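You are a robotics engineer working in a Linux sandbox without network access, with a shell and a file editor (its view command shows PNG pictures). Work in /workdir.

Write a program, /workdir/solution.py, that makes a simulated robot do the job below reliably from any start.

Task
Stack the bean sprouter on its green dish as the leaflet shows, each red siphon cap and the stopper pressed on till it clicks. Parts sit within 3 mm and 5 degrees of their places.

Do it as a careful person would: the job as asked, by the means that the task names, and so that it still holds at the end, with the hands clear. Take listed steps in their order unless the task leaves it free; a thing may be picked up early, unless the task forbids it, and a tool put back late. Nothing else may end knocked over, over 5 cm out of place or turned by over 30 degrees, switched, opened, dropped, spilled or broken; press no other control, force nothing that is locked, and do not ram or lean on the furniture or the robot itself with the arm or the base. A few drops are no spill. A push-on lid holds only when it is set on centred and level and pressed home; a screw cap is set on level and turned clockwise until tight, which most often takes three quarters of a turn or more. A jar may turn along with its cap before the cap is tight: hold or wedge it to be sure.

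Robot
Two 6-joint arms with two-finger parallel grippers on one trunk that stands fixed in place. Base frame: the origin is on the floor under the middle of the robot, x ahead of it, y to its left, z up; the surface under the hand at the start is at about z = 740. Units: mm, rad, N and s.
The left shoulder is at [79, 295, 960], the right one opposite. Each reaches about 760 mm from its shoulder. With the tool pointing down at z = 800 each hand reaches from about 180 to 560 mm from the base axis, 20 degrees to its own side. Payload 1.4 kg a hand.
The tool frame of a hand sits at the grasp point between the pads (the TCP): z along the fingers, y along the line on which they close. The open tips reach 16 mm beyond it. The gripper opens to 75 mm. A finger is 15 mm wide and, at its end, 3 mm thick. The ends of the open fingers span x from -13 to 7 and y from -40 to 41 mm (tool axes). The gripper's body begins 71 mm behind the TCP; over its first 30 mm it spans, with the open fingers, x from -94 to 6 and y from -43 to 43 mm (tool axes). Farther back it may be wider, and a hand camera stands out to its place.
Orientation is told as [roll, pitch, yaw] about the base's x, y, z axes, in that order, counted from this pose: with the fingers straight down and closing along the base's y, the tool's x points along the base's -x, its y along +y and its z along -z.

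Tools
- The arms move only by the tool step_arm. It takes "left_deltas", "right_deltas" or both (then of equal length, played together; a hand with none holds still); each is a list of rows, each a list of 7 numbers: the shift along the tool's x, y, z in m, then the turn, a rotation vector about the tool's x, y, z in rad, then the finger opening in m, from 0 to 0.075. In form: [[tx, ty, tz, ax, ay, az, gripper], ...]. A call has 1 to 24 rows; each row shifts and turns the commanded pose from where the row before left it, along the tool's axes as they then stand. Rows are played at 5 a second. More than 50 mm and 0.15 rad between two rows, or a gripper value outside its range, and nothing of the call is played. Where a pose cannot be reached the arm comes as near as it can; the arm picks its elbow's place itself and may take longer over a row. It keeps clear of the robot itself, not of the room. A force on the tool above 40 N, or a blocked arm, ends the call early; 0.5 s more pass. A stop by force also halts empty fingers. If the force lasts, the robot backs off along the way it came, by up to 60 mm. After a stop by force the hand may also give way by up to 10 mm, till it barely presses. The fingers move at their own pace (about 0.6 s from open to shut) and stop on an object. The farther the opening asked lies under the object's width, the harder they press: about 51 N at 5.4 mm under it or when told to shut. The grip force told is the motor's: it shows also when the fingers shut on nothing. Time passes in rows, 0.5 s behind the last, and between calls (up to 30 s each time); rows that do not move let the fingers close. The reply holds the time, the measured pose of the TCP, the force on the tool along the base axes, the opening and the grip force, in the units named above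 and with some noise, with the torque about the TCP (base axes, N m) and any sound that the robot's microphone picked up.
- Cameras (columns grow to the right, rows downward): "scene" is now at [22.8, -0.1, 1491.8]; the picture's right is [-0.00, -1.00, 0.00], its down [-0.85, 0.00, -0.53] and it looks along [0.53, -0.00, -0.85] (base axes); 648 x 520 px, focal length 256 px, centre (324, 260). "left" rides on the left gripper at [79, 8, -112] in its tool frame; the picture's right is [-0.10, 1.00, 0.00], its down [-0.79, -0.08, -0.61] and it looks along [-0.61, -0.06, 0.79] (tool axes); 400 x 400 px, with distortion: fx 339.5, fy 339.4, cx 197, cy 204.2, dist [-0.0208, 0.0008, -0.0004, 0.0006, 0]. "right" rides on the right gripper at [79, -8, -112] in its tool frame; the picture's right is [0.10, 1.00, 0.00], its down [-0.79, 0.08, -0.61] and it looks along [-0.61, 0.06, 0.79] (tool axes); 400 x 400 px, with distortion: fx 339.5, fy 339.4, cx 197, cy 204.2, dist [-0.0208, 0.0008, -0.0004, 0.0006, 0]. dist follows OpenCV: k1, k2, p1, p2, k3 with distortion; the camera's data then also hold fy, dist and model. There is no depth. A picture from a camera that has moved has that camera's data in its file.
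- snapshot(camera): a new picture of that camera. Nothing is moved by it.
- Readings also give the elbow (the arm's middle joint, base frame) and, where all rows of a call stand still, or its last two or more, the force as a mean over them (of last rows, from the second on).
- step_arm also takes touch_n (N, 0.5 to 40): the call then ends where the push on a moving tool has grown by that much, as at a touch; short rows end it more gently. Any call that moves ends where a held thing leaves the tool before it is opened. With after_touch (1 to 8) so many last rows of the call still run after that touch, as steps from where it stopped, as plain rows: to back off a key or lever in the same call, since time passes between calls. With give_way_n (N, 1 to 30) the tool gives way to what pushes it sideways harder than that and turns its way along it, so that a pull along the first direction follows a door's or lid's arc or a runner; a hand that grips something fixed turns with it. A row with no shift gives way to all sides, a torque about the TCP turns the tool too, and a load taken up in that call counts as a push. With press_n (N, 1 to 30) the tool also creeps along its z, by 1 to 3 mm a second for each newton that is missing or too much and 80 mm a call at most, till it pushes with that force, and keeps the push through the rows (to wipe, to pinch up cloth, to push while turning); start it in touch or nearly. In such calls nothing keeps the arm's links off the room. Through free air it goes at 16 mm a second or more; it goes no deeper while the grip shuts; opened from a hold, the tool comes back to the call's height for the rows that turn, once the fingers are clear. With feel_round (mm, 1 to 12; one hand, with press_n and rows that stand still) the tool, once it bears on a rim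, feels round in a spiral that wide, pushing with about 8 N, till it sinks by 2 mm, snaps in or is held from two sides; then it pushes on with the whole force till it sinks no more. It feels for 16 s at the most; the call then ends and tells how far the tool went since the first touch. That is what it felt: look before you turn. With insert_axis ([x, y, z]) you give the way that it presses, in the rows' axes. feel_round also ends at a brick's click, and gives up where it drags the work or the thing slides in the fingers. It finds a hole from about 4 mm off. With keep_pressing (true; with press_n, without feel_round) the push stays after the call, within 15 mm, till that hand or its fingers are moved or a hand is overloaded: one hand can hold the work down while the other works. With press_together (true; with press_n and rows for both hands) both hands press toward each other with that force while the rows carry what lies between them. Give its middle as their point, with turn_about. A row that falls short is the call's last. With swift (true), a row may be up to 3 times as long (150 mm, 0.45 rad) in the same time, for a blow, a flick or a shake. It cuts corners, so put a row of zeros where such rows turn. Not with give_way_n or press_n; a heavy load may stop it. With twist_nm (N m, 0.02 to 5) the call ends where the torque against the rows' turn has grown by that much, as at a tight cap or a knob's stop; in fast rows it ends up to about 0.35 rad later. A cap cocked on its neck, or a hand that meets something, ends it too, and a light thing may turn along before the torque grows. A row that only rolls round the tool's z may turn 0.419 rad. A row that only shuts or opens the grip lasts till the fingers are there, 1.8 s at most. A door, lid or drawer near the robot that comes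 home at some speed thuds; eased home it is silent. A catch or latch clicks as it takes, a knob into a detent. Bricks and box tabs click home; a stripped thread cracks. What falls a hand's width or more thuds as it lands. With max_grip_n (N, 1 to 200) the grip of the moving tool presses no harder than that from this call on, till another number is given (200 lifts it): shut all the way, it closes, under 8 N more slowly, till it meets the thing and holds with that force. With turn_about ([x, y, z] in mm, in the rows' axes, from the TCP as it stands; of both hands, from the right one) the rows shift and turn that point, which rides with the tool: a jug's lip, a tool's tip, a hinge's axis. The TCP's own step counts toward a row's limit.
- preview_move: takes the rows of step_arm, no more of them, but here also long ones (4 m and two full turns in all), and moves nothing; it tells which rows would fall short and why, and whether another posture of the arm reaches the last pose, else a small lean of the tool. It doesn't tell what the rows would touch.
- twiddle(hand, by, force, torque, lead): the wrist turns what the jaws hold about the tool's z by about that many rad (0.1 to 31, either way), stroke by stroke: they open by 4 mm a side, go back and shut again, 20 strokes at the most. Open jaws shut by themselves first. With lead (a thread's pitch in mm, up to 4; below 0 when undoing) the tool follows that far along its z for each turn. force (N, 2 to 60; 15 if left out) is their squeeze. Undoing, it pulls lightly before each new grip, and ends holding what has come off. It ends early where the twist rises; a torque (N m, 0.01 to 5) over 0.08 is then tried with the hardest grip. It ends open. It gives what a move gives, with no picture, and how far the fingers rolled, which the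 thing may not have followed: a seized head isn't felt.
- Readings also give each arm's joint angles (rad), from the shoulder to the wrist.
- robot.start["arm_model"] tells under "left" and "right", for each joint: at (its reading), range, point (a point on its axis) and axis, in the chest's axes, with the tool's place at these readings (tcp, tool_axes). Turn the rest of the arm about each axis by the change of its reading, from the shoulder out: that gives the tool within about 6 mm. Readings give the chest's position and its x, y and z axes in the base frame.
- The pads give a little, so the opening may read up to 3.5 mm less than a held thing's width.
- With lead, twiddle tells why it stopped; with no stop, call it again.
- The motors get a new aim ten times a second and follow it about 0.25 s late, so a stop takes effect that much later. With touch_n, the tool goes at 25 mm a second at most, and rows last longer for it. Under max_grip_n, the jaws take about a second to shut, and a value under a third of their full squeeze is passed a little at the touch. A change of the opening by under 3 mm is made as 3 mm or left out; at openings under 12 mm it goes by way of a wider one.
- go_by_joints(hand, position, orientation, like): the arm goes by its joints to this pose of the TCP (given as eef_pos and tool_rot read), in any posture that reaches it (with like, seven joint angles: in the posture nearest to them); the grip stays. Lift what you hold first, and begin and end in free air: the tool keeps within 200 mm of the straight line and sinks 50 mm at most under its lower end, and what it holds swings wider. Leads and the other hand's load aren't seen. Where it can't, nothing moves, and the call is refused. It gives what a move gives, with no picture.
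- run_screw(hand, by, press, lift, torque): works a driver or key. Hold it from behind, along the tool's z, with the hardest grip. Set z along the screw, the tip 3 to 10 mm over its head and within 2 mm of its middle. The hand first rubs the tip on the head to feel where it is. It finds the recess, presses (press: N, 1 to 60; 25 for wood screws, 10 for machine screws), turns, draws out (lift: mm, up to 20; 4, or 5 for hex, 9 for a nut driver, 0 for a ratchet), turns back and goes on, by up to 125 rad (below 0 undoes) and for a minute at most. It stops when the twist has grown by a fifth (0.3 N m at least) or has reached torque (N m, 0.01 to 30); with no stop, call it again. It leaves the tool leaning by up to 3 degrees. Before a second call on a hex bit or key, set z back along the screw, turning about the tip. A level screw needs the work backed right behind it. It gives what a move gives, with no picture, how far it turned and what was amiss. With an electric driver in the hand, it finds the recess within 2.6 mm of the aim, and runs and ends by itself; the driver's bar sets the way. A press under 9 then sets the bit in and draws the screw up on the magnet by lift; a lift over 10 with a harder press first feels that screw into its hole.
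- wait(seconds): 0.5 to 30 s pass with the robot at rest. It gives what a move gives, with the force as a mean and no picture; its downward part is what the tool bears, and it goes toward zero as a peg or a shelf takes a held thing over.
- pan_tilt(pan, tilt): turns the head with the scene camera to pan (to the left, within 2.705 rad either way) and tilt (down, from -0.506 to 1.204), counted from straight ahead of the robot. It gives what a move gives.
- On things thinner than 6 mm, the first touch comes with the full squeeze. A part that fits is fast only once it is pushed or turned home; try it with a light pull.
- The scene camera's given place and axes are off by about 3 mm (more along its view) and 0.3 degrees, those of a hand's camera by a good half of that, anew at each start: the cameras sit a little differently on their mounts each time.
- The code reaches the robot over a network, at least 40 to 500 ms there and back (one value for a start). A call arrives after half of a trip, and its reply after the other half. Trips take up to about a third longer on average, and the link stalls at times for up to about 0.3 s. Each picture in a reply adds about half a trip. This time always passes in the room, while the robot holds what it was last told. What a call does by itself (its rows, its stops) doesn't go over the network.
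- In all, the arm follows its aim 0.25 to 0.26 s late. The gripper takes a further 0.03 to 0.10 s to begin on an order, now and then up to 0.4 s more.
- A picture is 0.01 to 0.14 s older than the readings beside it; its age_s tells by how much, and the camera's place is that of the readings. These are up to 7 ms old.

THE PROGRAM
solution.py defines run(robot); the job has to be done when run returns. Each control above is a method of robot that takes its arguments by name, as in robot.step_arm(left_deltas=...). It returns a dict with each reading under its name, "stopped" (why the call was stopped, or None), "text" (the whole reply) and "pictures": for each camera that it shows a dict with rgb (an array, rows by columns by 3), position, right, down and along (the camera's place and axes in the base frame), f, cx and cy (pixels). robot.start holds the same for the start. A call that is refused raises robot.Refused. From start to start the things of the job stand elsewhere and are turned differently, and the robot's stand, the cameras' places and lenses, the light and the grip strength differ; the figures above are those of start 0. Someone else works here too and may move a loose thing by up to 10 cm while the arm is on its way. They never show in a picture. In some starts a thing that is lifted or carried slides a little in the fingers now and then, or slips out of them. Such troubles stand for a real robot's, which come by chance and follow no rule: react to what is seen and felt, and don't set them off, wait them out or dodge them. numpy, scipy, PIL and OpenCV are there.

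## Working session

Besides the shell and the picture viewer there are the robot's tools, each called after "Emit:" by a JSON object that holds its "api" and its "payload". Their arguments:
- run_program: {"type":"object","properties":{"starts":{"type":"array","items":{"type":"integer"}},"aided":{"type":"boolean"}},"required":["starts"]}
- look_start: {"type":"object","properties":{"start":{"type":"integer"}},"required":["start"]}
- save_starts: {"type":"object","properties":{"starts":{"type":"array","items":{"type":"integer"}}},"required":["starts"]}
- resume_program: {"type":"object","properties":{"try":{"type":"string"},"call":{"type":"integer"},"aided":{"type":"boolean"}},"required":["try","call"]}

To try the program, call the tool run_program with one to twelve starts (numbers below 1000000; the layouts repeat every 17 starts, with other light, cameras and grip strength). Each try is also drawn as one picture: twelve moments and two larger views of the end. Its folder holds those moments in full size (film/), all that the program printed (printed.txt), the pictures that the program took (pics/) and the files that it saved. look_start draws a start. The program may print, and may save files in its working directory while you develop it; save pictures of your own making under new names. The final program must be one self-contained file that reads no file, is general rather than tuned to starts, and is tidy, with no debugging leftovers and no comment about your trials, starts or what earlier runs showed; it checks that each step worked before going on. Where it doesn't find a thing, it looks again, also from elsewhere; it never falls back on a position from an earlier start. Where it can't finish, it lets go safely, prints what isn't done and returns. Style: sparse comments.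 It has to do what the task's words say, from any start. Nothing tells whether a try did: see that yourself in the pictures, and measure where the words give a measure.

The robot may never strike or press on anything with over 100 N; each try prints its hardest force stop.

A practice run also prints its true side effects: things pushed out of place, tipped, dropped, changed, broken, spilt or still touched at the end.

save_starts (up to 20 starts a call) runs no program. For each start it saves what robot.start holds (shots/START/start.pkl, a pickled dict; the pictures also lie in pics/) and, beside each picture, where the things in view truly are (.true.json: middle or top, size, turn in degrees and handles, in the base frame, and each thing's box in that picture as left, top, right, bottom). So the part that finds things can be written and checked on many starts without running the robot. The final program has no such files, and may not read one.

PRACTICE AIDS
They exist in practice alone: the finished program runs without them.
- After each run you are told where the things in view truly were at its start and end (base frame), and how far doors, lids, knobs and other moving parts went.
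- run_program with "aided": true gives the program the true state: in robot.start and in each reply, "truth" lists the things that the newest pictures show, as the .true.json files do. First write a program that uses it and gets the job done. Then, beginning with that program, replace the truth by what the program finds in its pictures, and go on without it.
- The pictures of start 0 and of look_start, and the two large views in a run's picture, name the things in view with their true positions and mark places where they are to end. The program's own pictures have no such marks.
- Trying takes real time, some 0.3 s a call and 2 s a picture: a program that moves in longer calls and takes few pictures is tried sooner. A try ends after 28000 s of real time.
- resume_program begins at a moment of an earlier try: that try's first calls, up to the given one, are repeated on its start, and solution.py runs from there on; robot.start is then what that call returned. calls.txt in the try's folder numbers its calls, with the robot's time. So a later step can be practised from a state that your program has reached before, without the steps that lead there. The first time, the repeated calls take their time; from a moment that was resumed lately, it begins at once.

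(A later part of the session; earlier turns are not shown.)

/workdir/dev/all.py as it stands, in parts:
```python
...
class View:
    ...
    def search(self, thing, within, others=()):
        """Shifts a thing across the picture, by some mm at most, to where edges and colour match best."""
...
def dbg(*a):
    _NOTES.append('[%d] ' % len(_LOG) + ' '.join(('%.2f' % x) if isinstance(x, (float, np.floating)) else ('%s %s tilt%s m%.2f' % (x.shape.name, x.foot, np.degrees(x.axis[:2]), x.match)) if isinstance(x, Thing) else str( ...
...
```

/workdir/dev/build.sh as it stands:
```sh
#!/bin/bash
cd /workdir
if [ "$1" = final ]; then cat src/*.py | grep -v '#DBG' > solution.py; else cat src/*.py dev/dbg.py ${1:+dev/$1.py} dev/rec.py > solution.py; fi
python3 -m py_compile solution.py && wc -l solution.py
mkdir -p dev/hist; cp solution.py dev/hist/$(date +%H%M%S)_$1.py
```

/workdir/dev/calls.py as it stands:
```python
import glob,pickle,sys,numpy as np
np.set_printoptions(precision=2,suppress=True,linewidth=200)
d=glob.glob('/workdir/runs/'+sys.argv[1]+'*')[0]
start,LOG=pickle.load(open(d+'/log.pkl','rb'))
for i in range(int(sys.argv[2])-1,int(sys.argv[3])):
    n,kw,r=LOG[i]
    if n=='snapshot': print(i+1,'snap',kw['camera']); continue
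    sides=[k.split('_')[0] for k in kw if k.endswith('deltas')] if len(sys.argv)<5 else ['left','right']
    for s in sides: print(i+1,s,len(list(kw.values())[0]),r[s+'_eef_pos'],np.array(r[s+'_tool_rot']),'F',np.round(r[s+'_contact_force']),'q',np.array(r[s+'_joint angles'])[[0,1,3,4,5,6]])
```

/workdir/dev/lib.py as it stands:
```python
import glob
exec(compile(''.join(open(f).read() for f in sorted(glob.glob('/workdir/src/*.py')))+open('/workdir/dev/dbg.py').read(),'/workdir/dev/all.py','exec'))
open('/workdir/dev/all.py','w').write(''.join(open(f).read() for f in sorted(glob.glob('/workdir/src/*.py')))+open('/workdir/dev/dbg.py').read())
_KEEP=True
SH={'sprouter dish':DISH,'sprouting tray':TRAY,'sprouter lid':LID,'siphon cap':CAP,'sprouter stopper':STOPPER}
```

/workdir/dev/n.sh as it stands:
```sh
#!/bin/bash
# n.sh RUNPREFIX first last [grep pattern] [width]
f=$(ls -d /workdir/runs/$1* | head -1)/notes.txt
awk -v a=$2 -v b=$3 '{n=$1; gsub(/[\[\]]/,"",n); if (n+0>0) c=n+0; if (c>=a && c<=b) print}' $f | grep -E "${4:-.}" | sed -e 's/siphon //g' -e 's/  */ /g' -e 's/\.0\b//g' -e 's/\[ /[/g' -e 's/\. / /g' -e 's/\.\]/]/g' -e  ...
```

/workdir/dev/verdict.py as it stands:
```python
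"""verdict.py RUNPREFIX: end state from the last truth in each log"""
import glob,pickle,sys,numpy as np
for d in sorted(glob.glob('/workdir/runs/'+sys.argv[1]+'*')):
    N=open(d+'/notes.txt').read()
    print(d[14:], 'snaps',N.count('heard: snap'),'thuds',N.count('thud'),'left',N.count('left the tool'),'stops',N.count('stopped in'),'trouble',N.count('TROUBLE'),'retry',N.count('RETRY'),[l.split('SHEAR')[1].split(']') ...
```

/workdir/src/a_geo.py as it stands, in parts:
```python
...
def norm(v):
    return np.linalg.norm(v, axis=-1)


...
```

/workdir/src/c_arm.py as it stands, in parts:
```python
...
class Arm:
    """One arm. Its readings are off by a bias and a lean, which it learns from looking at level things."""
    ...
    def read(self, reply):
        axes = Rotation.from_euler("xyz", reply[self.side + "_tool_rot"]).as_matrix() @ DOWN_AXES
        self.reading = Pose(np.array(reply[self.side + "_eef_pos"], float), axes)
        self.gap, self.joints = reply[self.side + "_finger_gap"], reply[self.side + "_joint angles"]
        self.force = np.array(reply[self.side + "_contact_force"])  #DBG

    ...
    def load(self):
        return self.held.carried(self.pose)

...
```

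```bash
cd /workdir && python3 dev/verdict.py 036; dev/n.sh 036_start138 315 420 . 200 | head -90
```

```text
036_start138 snaps 5 thuds 0 left 0 stops 0 trouble 1 retry 1 [' [-2.   3.8]', ' [ 0.9 -0.8]']
036_start148 snaps 4 thuds 0 left 0 stops 0 trouble 1 retry 0 [' [-2.3  3.1]', ' [ 0.5 -0.8]']
036_start149 snaps 4 thuds 0 left 0 stops 0 trouble 0 retry 0 [' [-1.5  0.6]', ' [ 0.6 -0.1]']
036_start150 snaps 4 thuds 0 left 0 stops 0 trouble 1 retry 0 [' [-2.1  0.1]', ' [ 0.8 -0. ]']
036_start151 snaps 4 thuds 0 left 2 stops 2 trouble 4 retry 0 [' [-3.8  0.8]', ' [0.4 0. ]']
036_start152 snaps 4 thuds 0 left 0 stops 0 trouble 0 retry 0 [' [-3.6 -1.3]', ' [0.2 0.4]']
036_start153 snaps 4 thuds 0 left 0 stops 0 trouble 0 retry 0 [' [-3.   2.1]', ' [ 0.7 -0.6]']
036_start154 snaps 4 thuds 0 left 0 stops 0 trouble 0 retry 0 [' [-2.2 -0.8]', ' [0.5 0.5]']
[319] before grip [-0.2 -0.6 -1.4] lag [2.2 -1.4 -0.9]
[320] at grasp [-0.2 -0.6 -1.4] gap 24.40 lag [2.2 -1.4 -0.9]
[322] held stopper [6.7 -1.7 31.9] tilt[-19.5 0] m0.89 moved 2.00 0.21 24.40
[327] sees left lid [411.1 -1.9 879.9] tilt[-0.2 0] m0.98 [-1.6 1.9 0] [3.5 1.9 -4.4]
[329] held stopper [6.9 -1.7 31.8] tilt[-19.6 -0.1] m0.81 moved 0.17 0.15 24.40
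[330] held stopper [6.9 -1.7 31.8] tilt[-19.6 -0.2] m0.82 moved 0.03 0.14 24.40
[331] views [2.2 -1.5 51.2] [1.8 -1.4 51.5] 0.81 | [2 -2 50.9]
[331] off [2.1 -1.7 35.4] stopper [414.6 -3.9 936.2] tilt[0.5 -0.3] m0.82 lag [1.5 -0.5 0.5] | lid 408 5 884 t0 ; stopper 410 3 935 t0
[333] held stopper [6.9 -1.8 31.8] tilt[-19.7 -0.1] m0.86 moved 0.03 0.12 24.40
[334] views [1.4 -1.5 37.8] [1.4 -1.7 38] 0.80 | [1 -2 37.9]
[334] off [1.3 -1.6 22] stopper [413.8 -3.8 922.8] tilt[0.4 0.3] m0.86 lag [2.3 -0.7 -2.8] | lid 408 5 884 t0 ; stopper 409 3 922 t0
[336] held stopper [6.9 -1.7 31.7] tilt[-19.7 -0.1] m0.85 moved 0.04 0.01 24.40
[337] views [-0.3 -0.1 33.3] [0 -0.3 33.1] 0.85 | [0 0 33.9]
[337] off [-0.2 -0.1 17.3] stopper [412.3 -2.3 918.1] tilt[0.4 0.3] m0.85 lag [1.6 -0.7 -3.4] | lid 408 5 884 t0 ; stopper 408 5 917 t0
[341] lowered [0.1 -1.2 0.1] lag [5.1 0.8 8.8]
[342] press 20 [0.8 1.6 2.5] [2 -1 0.1] False
[343] press 25 [-4.1 -4 0.1] [1.4 -0.5 -0.1] False
[344] press 30 [-4.7 -3.8 1] [1.8 -0.6 -0.2] False
[344] RETRY insert
[348] sees left lid [411.5 -2.7 879.6] tilt[-0.3 0.1] m0.97 [-1.6 1.9 0] [3.5 1.9 -4.4]
[350] held stopper [6.9 -1.7 31.8] tilt[-19.6 -0.1] m0.84 moved 0.08 0.07 24.40
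[351] held stopper [6.8 -1.7 31.9] tilt[-19.5 -0] m0.85 moved 0.12 0.13 24.40
[352] views [2.6 1.8 51.7] [2.3 1.8 52.2] 0.86 | [2 2 51.9]
[352] off [2.4 1.6 36] stopper [414.9 -0.6 936.8] tilt[-0.6 -0.4] m0.85 lag [2.6 0.2 1] | lid 408 4 884 t0 ; stopper 410 6 936 t1
[354] held stopper [6.9 -1.7 31.8] tilt[-19.6 -0.2] m0.84 moved 0.12 0.20 24.40
[355] views [0.7 0.4 41] [0.7 0.1 41.2] 0.86 | [1 1 40.9]
[355] off [0.6 0.2 25.3] stopper [413.1 -2 926.1] tilt[0.2 0.1] m0.84 lag [2.5 0.1 0.6] | lid 408 4 884 t0 ; stopper 409 5 925 t0
[357] held stopper [6.9 -1.7 31.7] tilt[-19.5 -0.1] m0.86 moved 0.09 0.15 24.40
[358] views [0.1 -0.2 34.8] [0.1 -0.3 34.9] 0.79 | [0 0 34.9]
[358] off [0.1 -0.2 18.9] stopper [412.6 -2.4 919.7] tilt[0.2 0.2] m0.86 lag [2.2 0.3 -0.3] | lid 408 4 884 t0 ; stopper 408 4 919 t0
[360] lowered [0.4 -1.4 0.3] lag [4.5 0.8 6.6]
[361] press 20 [3.9 3 3.7] [1.1 -0.2 0.5] False
[362] !! ['heard: snap'] t=731.8
[362] press 25 [0.7 0.2 2.4] [0.5 0.1 -0.5] True
[363] !! ['heard: pop'] t=733.2
[365] TROUBLE the stopper has popped off
[370] stack 10 0.74 [-0.4 4.7 0]
[370] LOOK AROUND ['stopper']
[373] on stack stopper [410.3 -0.9 896.4] tilt[-0 0] m0.91
[375] survey dish [412.5 -2.2 740] m0.97 | stopper [410.3 -0.9 896.4] tilt[-0 0] m0.91 153
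[375] PICK stopper [410.3 -0.9 896.4] tilt[-0 0] m0.91 left [10 20 0] 4.11
[378] seen stopper [410.5 -1.3 897.9] tilt[-0 -0] m0.88 stopper 409 5 901 t0
[380] seen stopper [411.3 0.6 898.6] tilt[-0.1 -0] m0.89 stopper 409 5 901 t0
[383] before grip [-0.1 0.4 -0.7] lag [0.3 0.3 -0.9]
[384] at grasp [-0.1 0.2 -0.9] gap 24.10 lag [0.3 0.1 -1.1]
[386] held stopper [6.4 -1.4 32.6] tilt[-19.5 0.6] m0.73 moved 1.41 0.34 24.10
[390] sees right lid [410 5.8 879.6] tilt[-0.3 0] m0.96 [-0 -4 -0] [-5 -0.2 6.7]
[392] held stopper [6.4 -1.5 32.5] tilt[-19.5 0.8] m0.82 moved 0.13 0.19 24.10
[393] held stopper [6.4 -1.5 32.5] tilt[-19.6 0.9] m0.81 moved 0.06 0.15 24.10
[394] views [2.7 -0.5 54.5] [2.8 -0.9 54.5] 0.90 | [3 0 53.9]
[394] off [2.9 -0.7 38.3] stopper [415.4 -2.9 939.1] tilt[0.2 0.1] m0.81 lag [0.5 0.4 0.7] | lid 408 4 884 t0 ; stopper 411 4 938 t0
[396] held stopper [6.4 -1.5 32.5] tilt[-19.6 1.1] m0.86 moved 0.09 0.13 24.10
[397] views [0.4 0.4 39.6] [0.8 0.3 39.4] 0.92 | [1 0 38.9]
[397] off [0.6 0.2 23.4] stopper [413.1 -2 924.2] tilt[0.4 -0.1] m0.86 lag [0.5 0.5 -2.6] | lid 408 4 884 t0 ; stopper 409 4 923 t1
[399] held stopper [6.5 -1.5 32.4] tilt[-19.8 1] m0.83 moved 0.14 0.15 24.10
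[400] views [-1 1.1 35.9] [-0.8 0.5 35.7] 0.89 | [0 1 35.9]
[400] off [-0.7 0.8 19.5] stopper [411.8 -1.5 920.3] tilt[0.5 -0.2] m0.83 lag [-0.6 0.8 -2.2] | lid 408 4 884 t0 ; stopper 408 5 920 t1
[402] held stopper [6.4 -1.5 32.5] tilt[-19.7 1] m0.83 moved 0.12 0.05 24.10
[403] views [0.3 -0.3 35.5] [0.3 -0.8 35.3] 0.96 | [1 0 34.9]
[403] off [0.5 -0.5 19.1] stopper [413 -2.7 919.9] tilt[0.2 -0] m0.83 lag [0.2 0.4 -0] | lid 408 4 884 t0 ; stopper 409 4 919 t1
[405] lowered [-0.2 0.4 0.3] lag [2.4 -1.1 7.6]
[406] press 20 [-0.1 -0.1 1.4] [0.5 0.9 0.3] False
[407] !! ['heard: snap'] t=832
[407] press 25 [0.7 -0.7 1.3] [0.2 1.1 -0.7] True
[415] stack 10 0.94 [-0.9 4.9 0]
[415] survey dish [412.5 -2.2 740] m0.97 | 153
[418] sees left lid [413.6 -2.9 882.6] tilt[-0.2 0.1] m0.95 [-1.7 1.9 0] [5.8 1.4 -1.3]
```

View /workdir/runs/036_start151/film.png

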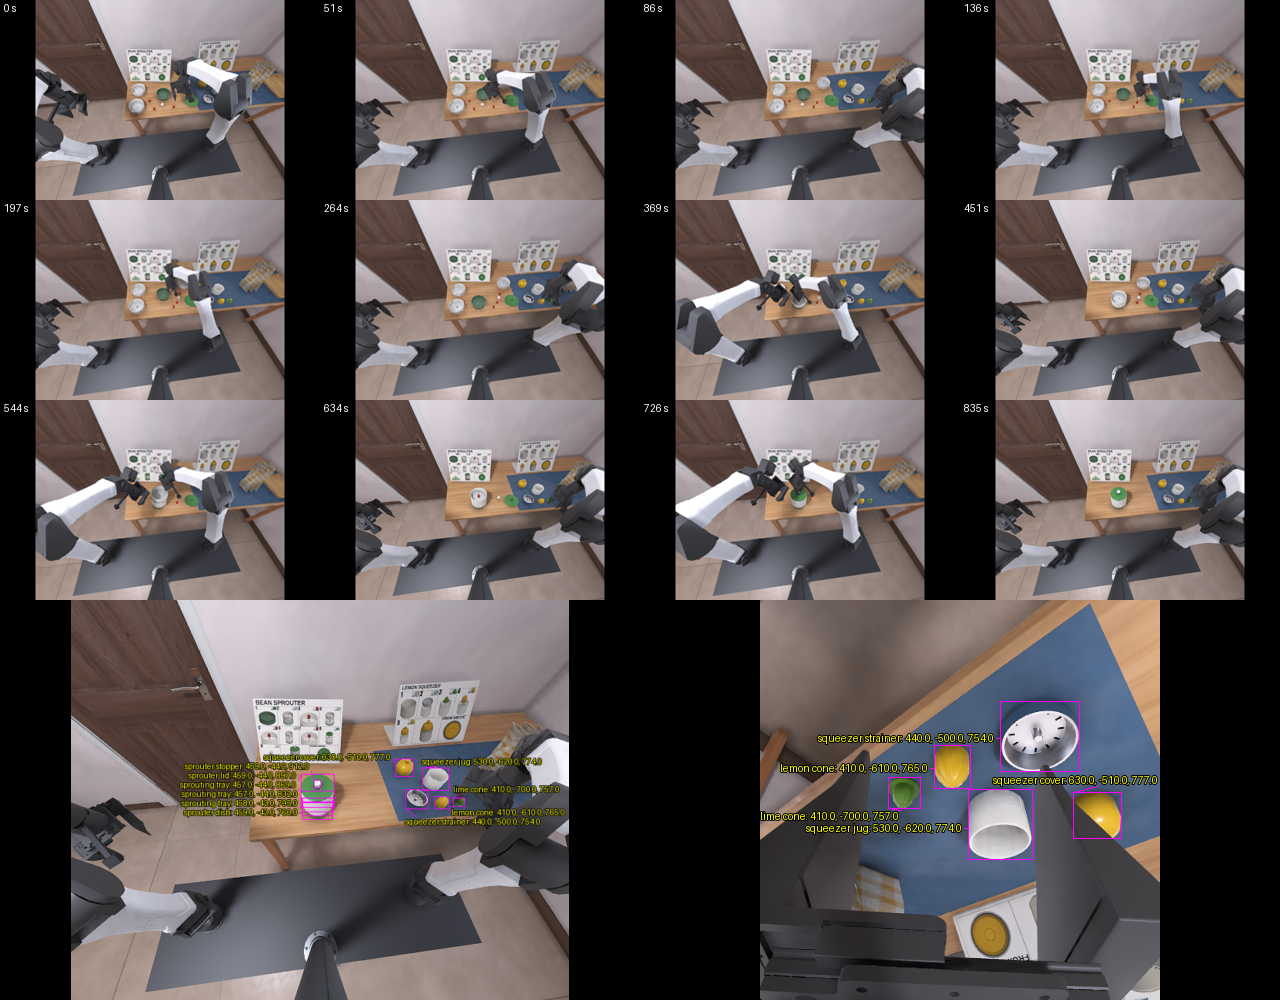

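```bash
cd /workdir && dev/n.sh 036_start151 85 175 . 220 | head -70; python3 dev/calls.py 036_start138 358 365
```

```text
[89] down at [-7.4 -1.7 -4] lag [4.5 1.8 6.6]
[95] survey dish [535.8 -95.6 740] m0.96 | lid [449.6 -349.7 740] m0.90 tray [434.9 151.7 740] m1.00 tray [617.4 136.6 740] m0.96 tray [656.5 -318.7 740] m0.91 cap [536 -258 740] m0.89 cap [444 -212 740] m0.88 cap [402 -
[95] site 2.59 [448 -16 740]
[95] PICK dish [535.8 -95.6 740] m0.96 right [-20 15 0] 0.64
[98] seen dish [539.8 -94.2 736.3] tilt[-0.7 0.6] m0.92 dish 541 -96 740 t0
[100] seen dish [539.6 -95.1 736] tilt[-0.7 0.6] m0.94 dish 541 -96 740 t0
[104] before grip [0.6 -0.1 0.9] lag [0.9 2.6 2.9]
[105] at grasp [0.2 1.7 -1] gap 4.20 lag [0.5 4.4 1]
[107] held dish [-1.7 62.8 25.4] tilt[-15.3 2] m0.40 moved 9.33 1.49 2.50
[107] PUT dish [448 -16 740] tilt[-0 -0] m0.94
[110] down at [0.9 -2.4 19.6] lag [5.7 -8.3 23.8]
[110] TROUBLE something lies under the dish
[111] PUT dish [539.6 -95.1 736] tilt[-0.7 0.6] m0.94
[114] !! ['stopped in row 3 (right hand): the held thing left the tool; the commanded pose is now the measured one'] t=221.8
[114] TROUBLE the right arm stopped: the part has slipped out
[121] survey dish [537.1 -110.3 740] m0.96 | lid [449.6 -349.8 740] m0.90 tray [434.8 151.7 740] m1.00 tray [617.4 136.7 740] m0.96 tray [656.6 -318.6 740] m0.90 cap [444 -212 740] m0.88 cap [536 -258 740] m0.88 cap [402
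[121] site 2.62 [448 -16 740]
[121] PICK dish [537.1 -110.3 740] m0.96 right [-10 15 0] 0.55
[124] seen dish [540.9 -108.5 735.6] tilt[-0.6 0.7] m0.92 dish 542 -110 740 t0
[126] seen dish [540 -107.1 736] tilt[-0.6 0.6] m0.95 dish 542 -110 740 t0
[130] before grip [-0.5 0.1 0.1] lag [-0.2 -0.5 3]
[131] at grasp [-1.1 1.2 -0.1] gap 4.80 lag [-0.8 0.6 2.8]
[133] held dish [0.8 62.4 32.3] tilt[-14.8 -0.4] m0.78 moved 3.43 0.45 4.80
[133] PUT dish [448 -16 740] tilt[0 -0] m0.78
[134] !! ['stopped in row 10 (right hand): the held thing left the tool; the commanded pose is now the measured one'] t=254.7
[134] TROUBLE the right arm stopped: the part has slipped out
[141] survey dish [454.2 -43.4 740] m0.96 | lid [449.6 -349.9 740] m0.90 tray [434.8 151.7 740] m1.00 tray [617.4 136.5 740] m0.96 tray [656.5 -318.7 740] m0.90 cap [536 -258 740] m0.89 cap [444 -212 740] m0.88 cap [402 
[141] site 1.16 [454.2 -43.4 740]
[141] PICK tray [434.8 151.7 740] m1.00 left [0 20 0] 0.56
[143] seen tray [435.1 146.4 731.7] tilt[-0.6 -0.3] m0.93 tray 438 152 740 t0
[145] seen tray [435.3 147.6 732] tilt[-0.5 -0.3] m0.94 tray 438 152 740 t0
[149] before grip [-0.2 -0 -0.4] lag [2.5 1.2 1.5]
[150] at grasp [0.2 -0.2 -0.8] gap 3.90 lag [2.9 1 1.1]
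[152] held tray [5.5 -66.4 33.6] tilt[-20.2 0.8] m0.95 moved 3.76 0.82 3.90
[155] sees right dish [458.8 -41.1 735.8] tilt[-0.3 -0.1] m0.89 [-0.8 -0.2 0] [-6 1.5 -2.2]
[157] held tray [5.5 -66.4 33.3] tilt[-20.1 1] m0.91 moved 0.40 0.26 3.90
[159] held tray [4.3 -67.5 35.6] tilt[-19.4 2.1] m0.94 moved 2.49 1.37 3.90
[159] views [2.6 4.2 68.7] [0.7 9.6 67.5] 0.44 [-0.4 0.4 0.8] | [-1 7 68]
[159] off [-0.2 6.1 37.3] tray [454 -37.3 810.5] tilt[0.9 0.7] m0.73 lag [-0.2 4.1 -0.8] | dish 459 -43 740 t0 ; tray 458 -36 807 t1
[162] held tray [4.3 -67.5 35.6] tilt[-19.3 2.1] m0.92 moved 0.06 0.09 3.90
[162] views [2.3 0 59.6] [4 4.1 58.1] 0.83 [-0.4 0.3 0.8] | [2 2 59]
[162] off [1.6 0.7 27.5] tray [455.8 -42.7 800.7] tilt[0.1 0.2] m0.81 lag [2.5 2.5 1.6] | dish 459 -43 740 t0 ; tray 461 -41 798 t1
[165] held tray [4.3 -67.5 35.7] tilt[-19.3 2] m0.91 moved 0.05 0.06 3.90
[165] views [2.7 0.7 50.7] [2.2 4.9 48] 0.43 [0.4 -0.3 -0.9] | [0 3 48]
[165] off [1.1 1.6 17.8] tray [455.4 -41.8 791] tilt[0.1 0.1] m0.81 lag [2.2 4.1 -1] | dish 459 -43 740 t0 ; tray 459 -40 787 t1
[168] held tray [4.3 -67.5 35.5] tilt[-19.3 2.1] m0.93 moved 0.14 0.06 3.90
[168] views [-0.2 -0.9 47.1] [0.8 3.1 46.5] 0.93 [0.4 -0.4 -0.9] | [-1 1 47]
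[168] off [-1.2 0.1 15.8] tray [453 -43.3 789] tilt[0.3 0.1] m0.82 lag [1.5 3.2 0.8] | dish 459 -43 740 t0 ; tray 458 -42 786 t1
[171] held tray [4.3 -67.5 35.6] tilt[-19.3 2.1] m0.93 moved 0.08 0.01 3.90
[171] views [-0.1 -1 43.8] [0.7 2.9 43.4] 0.97 [0.4 -0.4 -0.8] | [-1 1 44]
[171] off [-1.2 0 12.6] tray [453 -43.4 785.8] tilt[0.3 0.1] m0.83 lag [0.8 3.4 0.1] | dish 459 -43 740 t0 ; tray 458 -42 783 t1
[174] held tray [4.3 -67.5 35.7] tilt[-19.3 2] m0.91 moved 0.06 0.05 3.90
[174] views [-0.6 -0.7 41.6] [0.3 3.3 41.1] 0.97 [0.4 -0.4 -0.8] | [-2 1 42]
[174] off [-1.7 0.3 10.5] tray [452.5 -43.1 783.7] tilt[0.6 -0.1] m0.83 lag [-0.3 3.8 -1.2] | dish 459 -43 740 t0 ; tray 457 -42 780 t1
358 snap left
359 right 9 [413.6, -4.7, 926.5] [ 0.   -0.27  0.7 ] F [3. 1. 3.] q [ 0.7   0.68  1.11  1.08  1.57 -0.01]
360 right 2 [413.6, -4.6, 926.4] [ 0.   -0.27  0.7 ] F [-3. -2.  0.] q [ 0.7   0.68  1.11  1.08  1.57 -0.01]
361 right 24 [414.7, -4.8, 926.9] [ 0.01 -0.27  0.7 ] F [4. 3. 4.] q [ 0.69  0.68  1.1   1.08  1.56 -0.01]
362 right 24 [414.1, -4.5, 925.9] [ 0.   -0.27  0.71] F [1. 0. 2.] q [ 0.69  0.68  1.11  1.07  1.57 -0.01]
363 right 3 [415.1, -4.2, 926.6] [ 0.   -0.27  0.71] F [-2. -1.  0.] q [ 0.69  0.69  1.1   1.08  1.57 -0.01]
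364 right 3 [415.5, -4.0, 926.6] [ 0.   -0.28  0.71] F [-0. -1.  0.] q [ 0.69  0.69  1.1   1.07  1.57 -0.01]
365 right 6 [415.5, -4.9, 971.2] [ 0.   -0.28  0.71] F [-0. -0. -1.] q [ 0.69  0.71  0.89  1.27  1.57 -0.02]
```

View /workdir/start0/pics/000_scene.png

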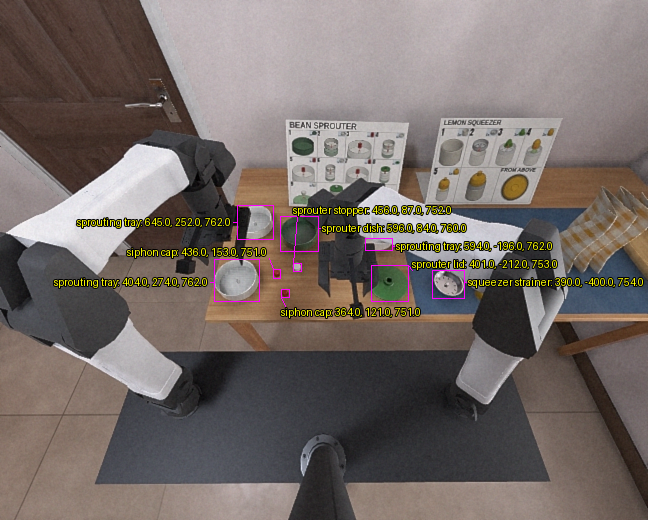

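```bash
cd /workdir && cat dev/drop.py dev/under.py; grep -l "dish is not where" runs/0[12][0-9]_*/notes.txt runs/03*/notes.txt | head -20; grep -h "heard: pop" runs/0[123]*/notes.txt | wc -l; grep -l "heard: pop" runs/0[123]*/notes.txt
```

```text
# practice only: lets go of parts in mid-carry, to exercise the recovery
_P = {'siphon cap': 0.45, 'stopper': 0.8, 'tray': 0.3, 'lid': 1.0, 'dish': 0.0}
_EDGE = (45, 95)
_DROP = {}
_travel, _play = Arm.travel, Arm.play
def _t(self, goal, columns):
    if 'rng' not in _DROP: _DROP.update(rng=np.random.default_rng(int(np.sum(self.robot.start['pictures']['scene']['rgb']))), n=[], last=-99)
    r = _DROP['rng']
    if self.held and self.held.shape not in _DROP['n'] and len(_LOG) - _DROP['last'] > 60 and goal.pos[2] > 830 and r.random() < _P[self.held.shape.name]:
        _DROP['at'] = r.uniform(0.15, 1.0); _DROP['n'].append(self.held.shape); _DROP['last'] = len(_LOG)
    _travel(self, goal, columns)
def _p(self, commands):
    if 'at' not in _DROP: return _play(self, commands)
    at = _DROP.pop('at'); k = max(1, int(at * (len(commands) - 2)))
    if _EDGE and not self.held.shape.small:
        k = max(1, int(np.argmin([abs(apart(c.pos, commands[-1].pos) - np.interp(at, (0.15, 1), _EDGE)) for c in commands])) + 1)
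    if k > 20: _play(self, commands[:k - 20]); commands = commands[k - 20:]; k = 20
    rows = []
    for i, command in enumerate(commands[:k + 2]):
        shift, rot = self.command.inverse().carry(command.pos), self.command.axes.T @ command.axes
        rows.append([float(x) for x in (*shift / 1000, *turn_of(rot), (self.gap + 5) / 1000 * (i >= k))]); self.command = command
    self.read(self.robot.step_arm(**{self.side + "_deltas": rows}))
    dbg('TEST DROP', self.load)
    name, self.held, self.opening = self.held.shape.name, None, self.gap
    raise Trouble('DROP ' + name)
Arm.travel, Arm.play = _t, _p


_prepare = Job.prepare
def _prep(self):
    if self.dish_moves == 0:
        rng = np.random.default_rng(int(abs(self.scene.eye).sum() * 1000))
        sites = self.free_places(DISH, 28, [column(t) for t in self.loose if not t.shape.small] + self.clutter)
        d = np.array([apart(sites, t.foot) for t in self.loose if t.shape.small])
        sites = sites[(d.min(0) < 62) & (np.sort(d, 0)[1] > 85) & (abs(sites[:, 1]) < 110) & (sites[:, 0] < 520)]
        site = sites[rng.integers(len(sites))]
        dbg('TEST UNDER', site, *[t.foot - site for t in self.loose if apart(t.foot, site) < 80])
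        self.loose = [t for t in self.loose if apart(t.foot, site) > 80]
        self.dish_moves = 1
        return self.move(self.stack[0], [site])
    if not _prepare(self):
        self.done = True
    return True
Job.prepare = _prep
runs/012_start23/notes.txt
runs/016_start49/notes.txt
runs/025_start95/notes.txt
runs/025_start97/notes.txt
runs/026_start102/notes.txt
runs/027_start107/notes.txt
runs/031_start136/notes.txt
runs/031_start137/notes.txt
runs/031_start143/notes.txt
1
runs/036_start138/notes.txt
```

```bash
cd /workdir && cat > dev/t46.py <<'E'
import glob,re,collections
C=collections.Counter()
for d in sorted(glob.glob('/workdir/runs/0[23]*')+glob.glob('/workdir/runs/01[89]*')):
    try: N=open(d+'/notes.txt').read().split('\n')
    except: continue
    cur=None
    for i,l in enumerate(N):
        if 'PICK' in l: cur='stopper' if 'stopper' in l else 'cap' if 'cap' in l else 'big'
        if 'heard: snap' in l:
            m=re.search(r'press (\d+)',N[i+1])
            C[cur, m.group(1) if m else 'other']+=1
            if m and m.group(1)=='30': print(d,cur)
for k in sorted(C): print(k,C[k])
E
python3 dev/t46.py
cat > dev/nopress.py <<'E'

_press = Arm.press
_NP = []
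def _pr(self):
    _NP.append(1)
    if len(_NP) % 2:
        dbg('TEST NO PRESS')
        return True
    return _press(self)
Arm.press = _pr
E
dev/build.sh nopress
```

```text
/workdir/runs/032_start141 stopper
('cap', '20') 270
('stopper', '20') 3
('stopper', '25') 76
('stopper', '30') 1
1443 solution.py
```

Emit:
{"api": "run_program", "payload": {"starts": [155,156,157], "aided": true}}

```text
start 155: the program ran to its end; ended at 1016 s after 586 calls; force stops 0; side effects: none; picture: runs/037_start155/film.png
truly, at the start (base frame, mm): sprouter dish middle [510.0, 70.0, 760.0], turned -90.0 degrees; sprouting tray middle [397.0, 276.0, 762.0], turned -5.0 degrees; sprouting tray middle [607.0, 351.0, 762.0], turned 32.0 degrees; sprouting tray middle [634.0, -119.0, 762.0], turned -59.0 degrees; sprouter lid middle [425.0, -168.0, 753.0], turned -179.0 degrees; siphon cap middle [622.0, 84.0, 751.0], turned -59.0 degrees; siphon cap middle [529.0, 217.0, 751.0], turned -1.0 degrees; siphon cap middle [699.0, 181.0, 751.0], turned 168.0 degrees; sprouter stopper middle [300.0, 100.0, 752.0], turned 57.0 degrees; squeezer strainer middle [390.0, -350.0, 754.0], turned -90.0 degrees
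truly, at the end (base frame, mm): sprouter dish middle [414.0, 2.0, 760.0], turned -95.0 degrees; sprouting tray middle [414.0, 3.0, 795.0], turned -31.0 degrees; sprouting tray middle [413.0, 4.0, 832.0], turned -14.0 degrees; sprouting tray middle [413.0, 4.0, 869.0], turned -17.0 degrees; sprouter lid middle [414.0, 3.0, 897.0], turned -158.0 degrees; sprouter stopper middle [414.0, 3.0, 912.0], turned 50.0 degrees; lemon cone middle [360.0, -460.0, 765.0], turned -90.0 degrees; lime cone middle [360.0, -550.0, 757.0], turned -90.0 degrees; squeezer strainer middle [390.0, -350.0, 754.0], turned -90.0 degrees; squeezer jug middle [480.0, -470.0, 774.0], turned -90.0 degrees; squeezer cover middle [580.0, -360.0, 777.0], turned -90.0 degrees
[113] the siphon cap has popped off; [118] LOOK AROUND ['siphon cap']; [235] the siphon cap has popped off; [240] LOOK AROUND ['siphon cap']; [327] the siphon cap is not where it was; [365] the siphon cap has popped off; [370] LOOK AROUND ['siphon cap']; [491] the stopper has popped off; [496] LOOK AROUND ['stopper']

start 156: the program ran to its end; ended at 975 s after 579 calls; force stops 0; side effects: none; picture: runs/037_start156/film.png
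truly, at the start (base frame, mm): sprouter dish middle [558.0, 103.0, 760.0], turned -120.0 degrees; sprouting tray middle [388.0, 312.0, 762.0], turned 155.0 degrees; sprouting tray middle [567.0, 326.0, 762.0], turned -89.0 degrees; sprouting tray middle [613.0, -101.0, 762.0], turned 72.0 degrees; sprouter lid middle [359.0, -115.0, 753.0], turned 35.0 degrees; siphon cap middle [559.0, 222.0, 751.0], turned -178.0 degrees; siphon cap middle [304.0, 9.0, 751.0], turned 66.0 degrees; siphon cap middle [379.0, 91.0, 751.0], turned 169.0 degrees; sprouter stopper middle [488.0, -182.0, 752.0], turned 96.0 degrees; lemon cone middle [360.0, -460.0, 765.0], turned -90.0 degrees; lime cone middle [360.0, -550.0, 757.0], turned -90.0 degrees; squeezer strainer middle [390.0, -350.0, 754.0], turned -90.0 degrees; squeezer jug middle [480.0, -470.0, 774.0], turned -90.0 degrees; squeezer cover middle [580.0, -360.0, 777.0], turned -90.0 degrees
truly, at the end (base frame, mm): sprouter dish middle [475.0, 4.0, 760.0], turned -139.0 degrees; sprouting tray middle [474.0, 4.0, 795.0], turned 124.0 degrees; sprouting tray middle [473.0, 4.0, 832.0], turned -119.0 degrees; sprouting tray middle [473.0, 4.0, 869.0], turned 112.0 degrees; sprouter lid middle [474.0, 4.0, 897.0], turned 54.0 degrees; sprouter stopper middle [474.0, 4.0, 912.0], turned 126.0 degrees; lemon cone middle [360.0, -460.0, 765.0], turned -90.0 degrees; lime cone middle [360.0, -550.0, 757.0], turned -90.0 degrees; squeezer strainer middle [390.0, -350.0, 754.0], turned -90.0 degrees; squeezer jug middle [480.0, -470.0, 774.0], turned -90.0 degrees; squeezer cover middle [580.0, -360.0, 777.0], turned -90.0 degrees
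[112] the siphon cap has popped off; [117] LOOK AROUND ['siphon cap']; [233] the siphon cap has popped off; [238] LOOK AROUND ['siphon cap']; [351] the siphon cap has popped off; [356] LOOK AROUND ['siphon cap']; [478] the stopper has popped off; [483] LOOK AROUND ['stopper']

start 157: the program ran to its end; ended at 1233 s after 675 calls; force stops 0; side effects: none; picture: runs/037_start157/film.png
truly, at the start (base frame, mm): sprouter dish middle [636.0, 54.0, 760.0], turned 86.0 degrees; sprouting tray middle [441.0, 295.0, 762.0], turned 139.0 degrees; sprouting tray middle [655.0, 274.0, 762.0], turned -123.0 degrees; sprouting tray middle [675.0, -137.0, 762.0], turned 14.0 degrees; sprouter lid middle [493.0, -154.0, 753.0], turned 172.0 degrees; siphon cap middle [410.0, 13.0, 751.0], turned -157.0 degrees; siphon cap middle [438.0, 129.0, 751.0], turned 142.0 degrees; siphon cap middle [390.0, 81.0, 751.0], turned -114.0 degrees; sprouter stopper middle [474.0, 12.0, 752.0], turned -110.0 degrees; squeezer strainer middle [440.0, -350.0, 754.0], turned -90.0 degrees; lemon cone middle [410.0, -460.0, 765.0], turned -90.0 degrees
truly, at the end (base frame, mm): sprouter dish middle [484.0, 1.0, 760.0], turned 49.0 degrees; sprouting tray middle [483.0, 1.0, 795.0], turned 117.0 degrees; sprouting tray middle [483.0, 1.0, 832.0], turned -167.0 degrees; sprouting tray middle [483.0, 1.0, 869.0], turned 59.0 degrees; sprouter lid middle [482.0, 0.0, 897.0], turned -171.0 degrees; sprouter stopper middle [482.0, 0.0, 912.0], turned -107.0 degrees; lemon cone middle [410.0, -460.0, 765.0], turned -90.0 degrees; lime cone middle [410.0, -550.0, 757.0], turned -90.0 degrees; squeezer strainer middle [440.0, -350.0, 754.0], turned -90.0 degrees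; squeezer jug middle [530.0, -470.0, 774.0], turned -90.0 degrees
[151] the siphon cap has popped off; [156] LOOK AROUND ['siphon cap']; [270] the siphon cap has popped off; [275] LOOK AROUND ['siphon cap']; [399] the siphon cap has popped off; [404] LOOK AROUND ['siphon cap']; [519] the stopper has popped off; [524] LOOK AROUND ['stopper']
```

```bash
cd /workdir && python3 dev/verdict.py 037; dev/build.sh; cd dev && timeout 500 python3 t37.py 1446 1447 v | cut -c1-260 | head -50
```

```text
037_start155 snaps 4 thuds 0 left 0 stops 0 trouble 5 retry 0 [' [-1.7  0.5]', ' [ 0.1 -0.1]']
037_start156 snaps 4 thuds 0 left 0 stops 0 trouble 4 retry 0 [' [-3.2 -0.2]', ' [ 0.5 -0.2]']
037_start157 snaps 4 thuds 0 left 0 stops 0 trouble 4 retry 0 [' [-2.5 -2.1]', ' [1.9 1.9]', ' [-1.1 -1.1]']
1433 solution.py
1446 ODD FAIL the parts could not be arranged 8 picks 15 cost 16.3 slack 99 arms 999  [697.  55.] moved dish [697.  55.] at 1 71s
[0] site 12.84 [508.  68. 740.] siphon cap [502.5 118.6 740. ] tilt[0. 0.] m1.00 siphon cap [493.6  49.1 740. ] tilt[0. 0.] m1.00
[0] PICK siphon cap [493.6  49.1 740. ] tilt[0. 0.] m1.00 left [ 0. 15.  0.] 0.50
[0] PUT siphon cap [376.  68. 740.] tilt[ 0. -0.] m1.00
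[0] site 11.34 [508.  68. 740.] siphon cap [502.5 118.6 740. ] tilt[0. 0.] m1.00
[0] PICK siphon cap [502.5 118.6 740. ] tilt[0. 0.] m1.00 left [-20.  20.   0.] 0.85
[0] PUT siphon cap [388. 128. 740.] tilt[-0.  0.] m1.00
[0] site 9.84 [508.  68. 740.]
[0] PICK dish [649.5  14.5 740. ] tilt[0. 0.] m1.00 right [-20.  45.   0.] 6.58
[0] TROUBLE the dish is not where it was
[0] site 9.96 [508.  68. 740.]
[0] PICK tray [453.4 220.  740. ] tilt[0. 0.] m1.00 left [ 0. 15.  0.] 0.40
[0] PUT tray [448. 212. 740.] tilt[-0.  0.] m1.00
[0] site 11.43 [520.  68. 740.]
[0] PICK tray [640.7 316.9 740. ] tilt[0. 0.] m1.00 left [30. 25.  0.] 1.41
[0] PUT tray [580. 296. 740.] tilt[0. 0.] m1.00
[0] site 11.43 [520.  68. 740.]
[0] PICK tray [ 700.6 -228.6  740. ] tilt[0. 0.] m1.00 right [-60.  50.   0.] 16.25
[0] PUT tray [ 615.9 -160.   740.2] tilt[0.2 0. ] m1.00
[0] site 11.43 [520.  68. 740.]
[0] PICK tray [448. 212. 740.] tilt[0. 0.] m0.00 left [10. 15.  0.] 0.43
[0] PUT tray [448. 212. 740.] tilt[-0.  0.] m1.00
[0] site 11.43 [520.  68. 740.]
[0] PICK tray [580. 296. 740.] tilt[0. 0.] m0.00 left [10. 15.  0.] 0.57
[0] PUT tray [580. 296. 740.] tilt[-0.  0.] m1.00
[0] site 11.43 [520.  68. 740.]
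[0] PICK tray [ 616. -160.  740.] tilt[0. 0.] m0.00 right [-20.  25.   0.] 1.80
[0] PUT tray [ 604. -172.  740.] tilt[0. 0.] m1.00
[0] site 11.43 [520.  68. 740.]
[0] PICK tray [448. 212. 740.] tilt[0. 0.] m0.00 left [10. 15.  0.] 0.43
[0] PUT tray [448. 212. 740.] tilt[-0. -0.] m1.00
[0] site 11.43 [520.  68. 740.]
[0] PICK tray [580. 296. 740.] tilt[0. 0.] m0.00 left [10. 15.  0.] 0.57
[0] PUT tray [580. 296. 740.] tilt[-0. -0.] m1.00
[0] site 11.43 [520.  68. 740.]
[0] PICK tray [ 604. -172.  740.] tilt[0. 0.] m0.00 right [-10.  25.   0.] 1.69
[0] PUT tray [ 604. -172.  740.] tilt[0. 0.] m1.00
[0] site 11.43 [520.  68. 740.]
[0] PICK tray [448. 212. 740.] tilt[0. 0.] m0.00 left [10. 15.  0.] 0.43
[0] PUT tray [448. 212. 740.] tilt[-0. -0.] m1.00
[0] site 11.43 [520.  68. 740.]
[0] PICK tray [580. 296. 740.] tilt[0. 0.] m0.00 left [10. 15.  0.] 0.57
[0] PUT tray [580. 296. 740.] tilt[0. 0.] m1.00
[0] site 11.43 [520.  68. 740.]
[0] PICK tray [ 604. -172.  740.] tilt[0. 0.] m0.00 right [-10.  25.   0.] 1.69
[0] PUT tray [ 604. -172.  740.] tilt[-0. -0.] m1.00
```

```bash
cd /workdir && cat > dev/t47.py <<'E'
import glob,pickle,numpy as np
np.set_printoptions(suppress=True,precision=0)
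for d in sorted(glob.glob('/workdir/runs/0[23]*')+glob.glob('/workdir/runs/01[89]*')):
    try: N=open(d+'/notes.txt').read().split('\n')
    except: continue
    if any('TEST DROP' in l or 'TEST UNDER' in l for l in N): continue
    ks=[int(l[1:l.index(']')]) for l in N if 'is not where it was' in l]
    if not ks: continue
    st,log=pickle.load(open(d+'/log.pkl','rb'))
    sc=[(i,r['truth']) for i,(n,kw,r) in enumerate(log) if n=='snapshot' and kw['camera']=='scene']
    for k in ks:
        a=[t for i,t in sc if i<k][-1]; b=[t for i,t in sc if i>=k]
        if not b: continue
        b=b[0]
        A={(t['name'],tuple(t['centre'])) for t in a}; B={(t['name'],tuple(t['centre'])) for t in b}
        for n,p in A-B:
            for m,q in B-A:
                if n==m:
                    p,q=np.array(p),np.array(q)
                    print(d[14:],n,p[:2],q[:2],(q-p)[:2],'%.0f'%np.linalg.norm(q-p),'r %.0f -> %.0f'%(np.hypot(*p[:2]),np.hypot(*q[:2])))
E
python3 dev/t47.py
```

```text
018_start54 sprouting tray [567. 326.] [471. 319.] [-96.  -7.] 96 r 654 -> 569
020_start58 siphon cap [468.   4.] [555.  33.] [87. 29.] 92 r 468 -> 556
020_start63 sprouter stopper [469.  40.] [470. -46.] [  1. -86.] 86 r 471 -> 472
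024_start88 sprouting tray [ 613. -101.] [ 612. -181.] [ -1. -80.] 80 r 621 -> 638
029_start113 sprouter lid [ 383. -271.] [ 443. -268.] [60.  3.] 60 r 469 -> 518
029_start117 siphon cap [ 492. -229.] [ 480. -172.] [-12.  57.] 58 r 543 -> 510
030_start119 sprouting tray [ 594. -196.] [ 574. -259.] [-20. -63.] 66 r 626 -> 630
032_start135 sprouter lid [ 409. -223.] [ 383. -279.] [-26. -56.] 62 r 466 -> 474
032_start140 sprouting tray [441. 295.] [496. 278.] [ 55. -17.] 58 r 531 -> 569
036_start148 siphon cap [ 510. -117.] [ 508. -216.] [ -2. -99.] 99 r 523 -> 552
036_start150 sprouting tray [ 626. -164.] [629. -85.] [ 3. 79.] 79 r 647 -> 635
036_start151 sprouter stopper [435. -72.] [433.   3.] [-2. 75.] 75 r 441 -> 433
037_start155 siphon cap [699. 181.] [624. 149.] [-75. -32.] 82 r 722 -> 642
```

```bash
cd /workdir && dev/build.sh final && awk 'length>120{print FILENAME": "FNR": "length}' solution.py; grep -n -i "dbg\|truth\|pickle\|open(\|print(" solution.py; python3 -m pyflakes solution.py 2>&1 | head; python3 - <<'E'
import ast,re,collections
s=open('/workdir/solution.py').read()
t=ast.parse(s)
names=collections.Counter(re.findall(r'[A-Za-z_]\w*',s))
for n in ast.walk(t):
    if isinstance(n,(ast.FunctionDef,ast.ClassDef)) and names[n.name]<2: print('unused def',n.name)
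    if isinstance(n,ast.Name) and isinstance(n.ctx,ast.Store) and names[n.id]<2: print('unused name',n.id,n.lineno)
    if isinstance(n,ast.Attribute) and isinstance(n.ctx,ast.Store) and len(re.findall(r'\.'+n.attr+r'\b',s))<2: print('unused attr',n.attr)
    if isinstance(n,(ast.Import,ast.ImportFrom)):
        for a in n.names:
            if names[a.asname or a.name]<2: print('unused import',a.name)
for f in ast.walk(t):
    if isinstance(f,ast.FunctionDef):
        st={n.id for n in ast.walk(f) if isinstance(n,ast.Name) and isinstance(n.ctx,ast.Store)}|{a.arg for a in f.args.args}
        ld={n.id for n in ast.walk(f) if isinstance(n,ast.Name) and isinstance(n.ctx,ast.Load)}
        if st-ld-{'_','self'}: print(f.name,st-ld)
E
grep -n "#" solution.py
```

```text
1340 solution.py
1339:        print("Not done:", ", ".join(shape.name for shape in job.todo) or "centring the lid", "-", trouble)
python3.13: No module named pyflakes
unused def run
21:# Geometry
185:# Vision
398:# Arms
729:# The job
```

```bash
cd /workdir && cat > dev/t48.py <<'E'
import glob,pickle,numpy as np,sys
np.set_printoptions(suppress=True,precision=2,linewidth=200)
R=[]
for d in sorted(sum([glob.glob('/workdir/runs/%s*'%p) for p in sys.argv[1:]],[])):
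    try: N=open(d+'/notes.txt').read()
    except: continue
    if 'SHEAR' not in N: continue
    st,log=pickle.load(open(d+'/log.pkl','rb'))
    T=[r['truth'] for n,kw,r in log if n=='snapshot'][-1]
    ts=sorted([t for t in T if t['name'].startswith('sprout') and 'stopper' not in t['name']],key=lambda t:t['centre'][2])
    if len(ts)!=5: continue
    P=np.array([t['centre'][:2] for t in ts]); o=P[1:]-P[0]
    R.append(o)
    m=np.linalg.norm(o,axis=1)
    if m.max()>2.5: print(d[14:],o.tolist(),[l.split('SHEAR')[1][:40] for l in N.split('\n') if 'SHEAR' in l])
R=np.array(R); print(len(R)); print('mean',R.mean(0).tolist()); print('std',R.std(0).round(2).tolist()); print('norm mean',np.linalg.norm(R,axis=2).mean(0))
E
python3 dev/t48.py 018 019 020 024 029 030 032 036 037
```

```text
018_start53 [[0.0, 1.0], [-1.0, 2.0], [-2.0, 3.0], [-1.0, 2.0]] [' [-3.   1.8] dish 416 8 740 t0 ; stopper', ' [-0.2  0.9] dish 416 8 740 t0 ; stopper']
019_start56 [[-1.0, -1.0], [-2.0, -2.0], [-2.0, -2.0], [-2.0, -2.0]] [' [-0.6 -0.7] dish 444 101 740 t0 ; stopp']
020_start59 [[-1.0, 0.0], [-2.0, 0.0], [-3.0, -1.0], [-2.0, -1.0]] [' [-3.1 -0.6] dish 466 4 740 t0 ; stopper', ' [-1.1 -0.7] dish 466 4 740 t0 ; stopper']
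020_start64 [[-1.0, 0.0], [-2.0, -1.0], [-3.0, 0.0], [-2.0, 0.0]] [' [-2.1  0.3] dish 434 16 740 t0 ; stoppe', ' [-0.6  0.4] dish 434 16 740 t0 ; stoppe']
024_start85 [[-1.0, 1.0], [-2.0, 1.0], [-2.0, 2.0], [-2.0, 2.0]] [' [-2.3  2.9] dish 438 -38 740 t0 ; stopp', ' [ 0.3 -1.7] dish 438 -38 740 t0 ; stopp', ' [-0.4  1.6] dish 438 -38 740 t0 ; stopp']
024_start91 [[-1.0, 2.0], [-3.0, 2.0], [-2.0, 2.0], [-1.0, 3.0]] [' [-2.  -0.7] dish 451 -3 740 t0 ; stoppe', ' [0.2 1.3] dish 451 -3 740 t0 ; stopper ']
030_start119 [[-1.0, 0.0], [-3.0, 0.0], [-2.0, 0.0], [-1.0, 1.0]] [' [-3.2 -1. ] [-2.6 -0.7] [-1.5 -0.6] dis', ' [-0.3  1.3] [-0.9  0.8] [-1.3  0. ] dis']
030_start120 [[-1.0, 0.0], [-3.0, 0.0], [-2.0, 0.0], [-1.0, 1.0]] [' [-3.6 -1.5] [-2.8 -1. ] [-1.6 -0.5] dis', ' [0.4 1.3] [-0.8  0.8] [-1.4 -0.2] dish ']
032_start147 [[-1.0, 0.0], [-3.0, -1.0], [-1.0, 0.0], [-1.0, 1.0]] [' [-2.1 -3. ] [-2.4 -2. ] [-1.4 -0.7] dis', ' [0.2 1.7] [-0.2  0.7] [-1.1 -0.4] dish ']
69
mean [[-0.7681159420289855, 0.10144927536231885], [-1.6231884057971016, 0.11594202898550725], [-1.144927536231884, 0.17391304347826086], [-0.42028985507246375, 0.30434782608695654]]
std [[0.49, 0.66], [0.7, 1.01], [0.8, 0.95], [0.82, 0.95]]
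norm mean [1.05 1.96 1.52 1.14]
```

```bash
cd /workdir && cat dev/replay.py; nproc; ls dev | tr '\n' ' '
```

```text
"""replay.py RUN first last [scale cols]: redraws the fits of the pictures taken in calls first..last"""
from lib import *
import lib,pickle,sys
def replay(run_dir,last=10**9):
    start,LOG=pickle.load(open(run_dir+'/log.pkl','rb'))
    if 'TEST DROP' in open(run_dir+'/notes.txt').read(): exec(open('/workdir/dev/drop.py').read(),lib.__dict__)
    class End(BaseException): pass
    class Fake:
        class Refused(Exception): pass
        def __getattr__(s,name):
            def call(**kw):
                i=len(lib._LOG)
                if i>=min(len(LOG),last): raise End()
                if LOG[i][0]!=name: print('diverged at',i); raise End()
                lib._LOG.append(LOG[i]); r=LOG[i][2]
                if name=='snapshot' and r.get('truth'): lib._TRUTH[0]=r['truth']
                return r
            return call
    f=Fake(); f.start=start
    try: lib.run(f)
    except End: pass
    return LOG
if __name__=='__main__':
    d=glob.glob('/workdir/runs/'+sys.argv[1]+'*')[0]; a,b=int(sys.argv[2]),int(sys.argv[3]); sc=float(sys.argv[4]) if len(sys.argv)>4 else 1
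    replay(d,b)
    mont([dbg_draw(v,sc) for v in lib._VIEWS if a<=v[0]<=b],int(sys.argv[5]) if len(sys.argv)>5 else 4)
2
all.py base0.py build.sh calls.py calls138.txt dbg.py drop.py e1.py e2.py e3.py e4.py e5.py ed.py fits.pkl hist hyp.pkl k0.txt k1.txt k2.txt kin.py kin.sh layouts.pkl lib.py mont.py n.sh nopress.py odd.pkl odd.py play.pkl rec.py replay.py sh2.pkl shear.pkl src_v1 src_v2 src_v3 src_v4 starts.pkl t10.py t11.py t12.py t13.py t14.py t15.py t16.py t17.py t18.py t19.py t2.py t20.py t21.py t22.py t23.py t24.py t25.py t26.py t27.py t28.py t29.py t3.py t30.py t31.py t32.py t33.py t34.py t35.py t36.py t37.py t38.py t39.py t4.py t40.py t41.py t42.py t43.py t44.py t45.py t46.py t47.py t48.py t5.py t6.py t7.py t8.py t9.py under.py verdict.py vis0.py x1.py x2.py x3.py 
```

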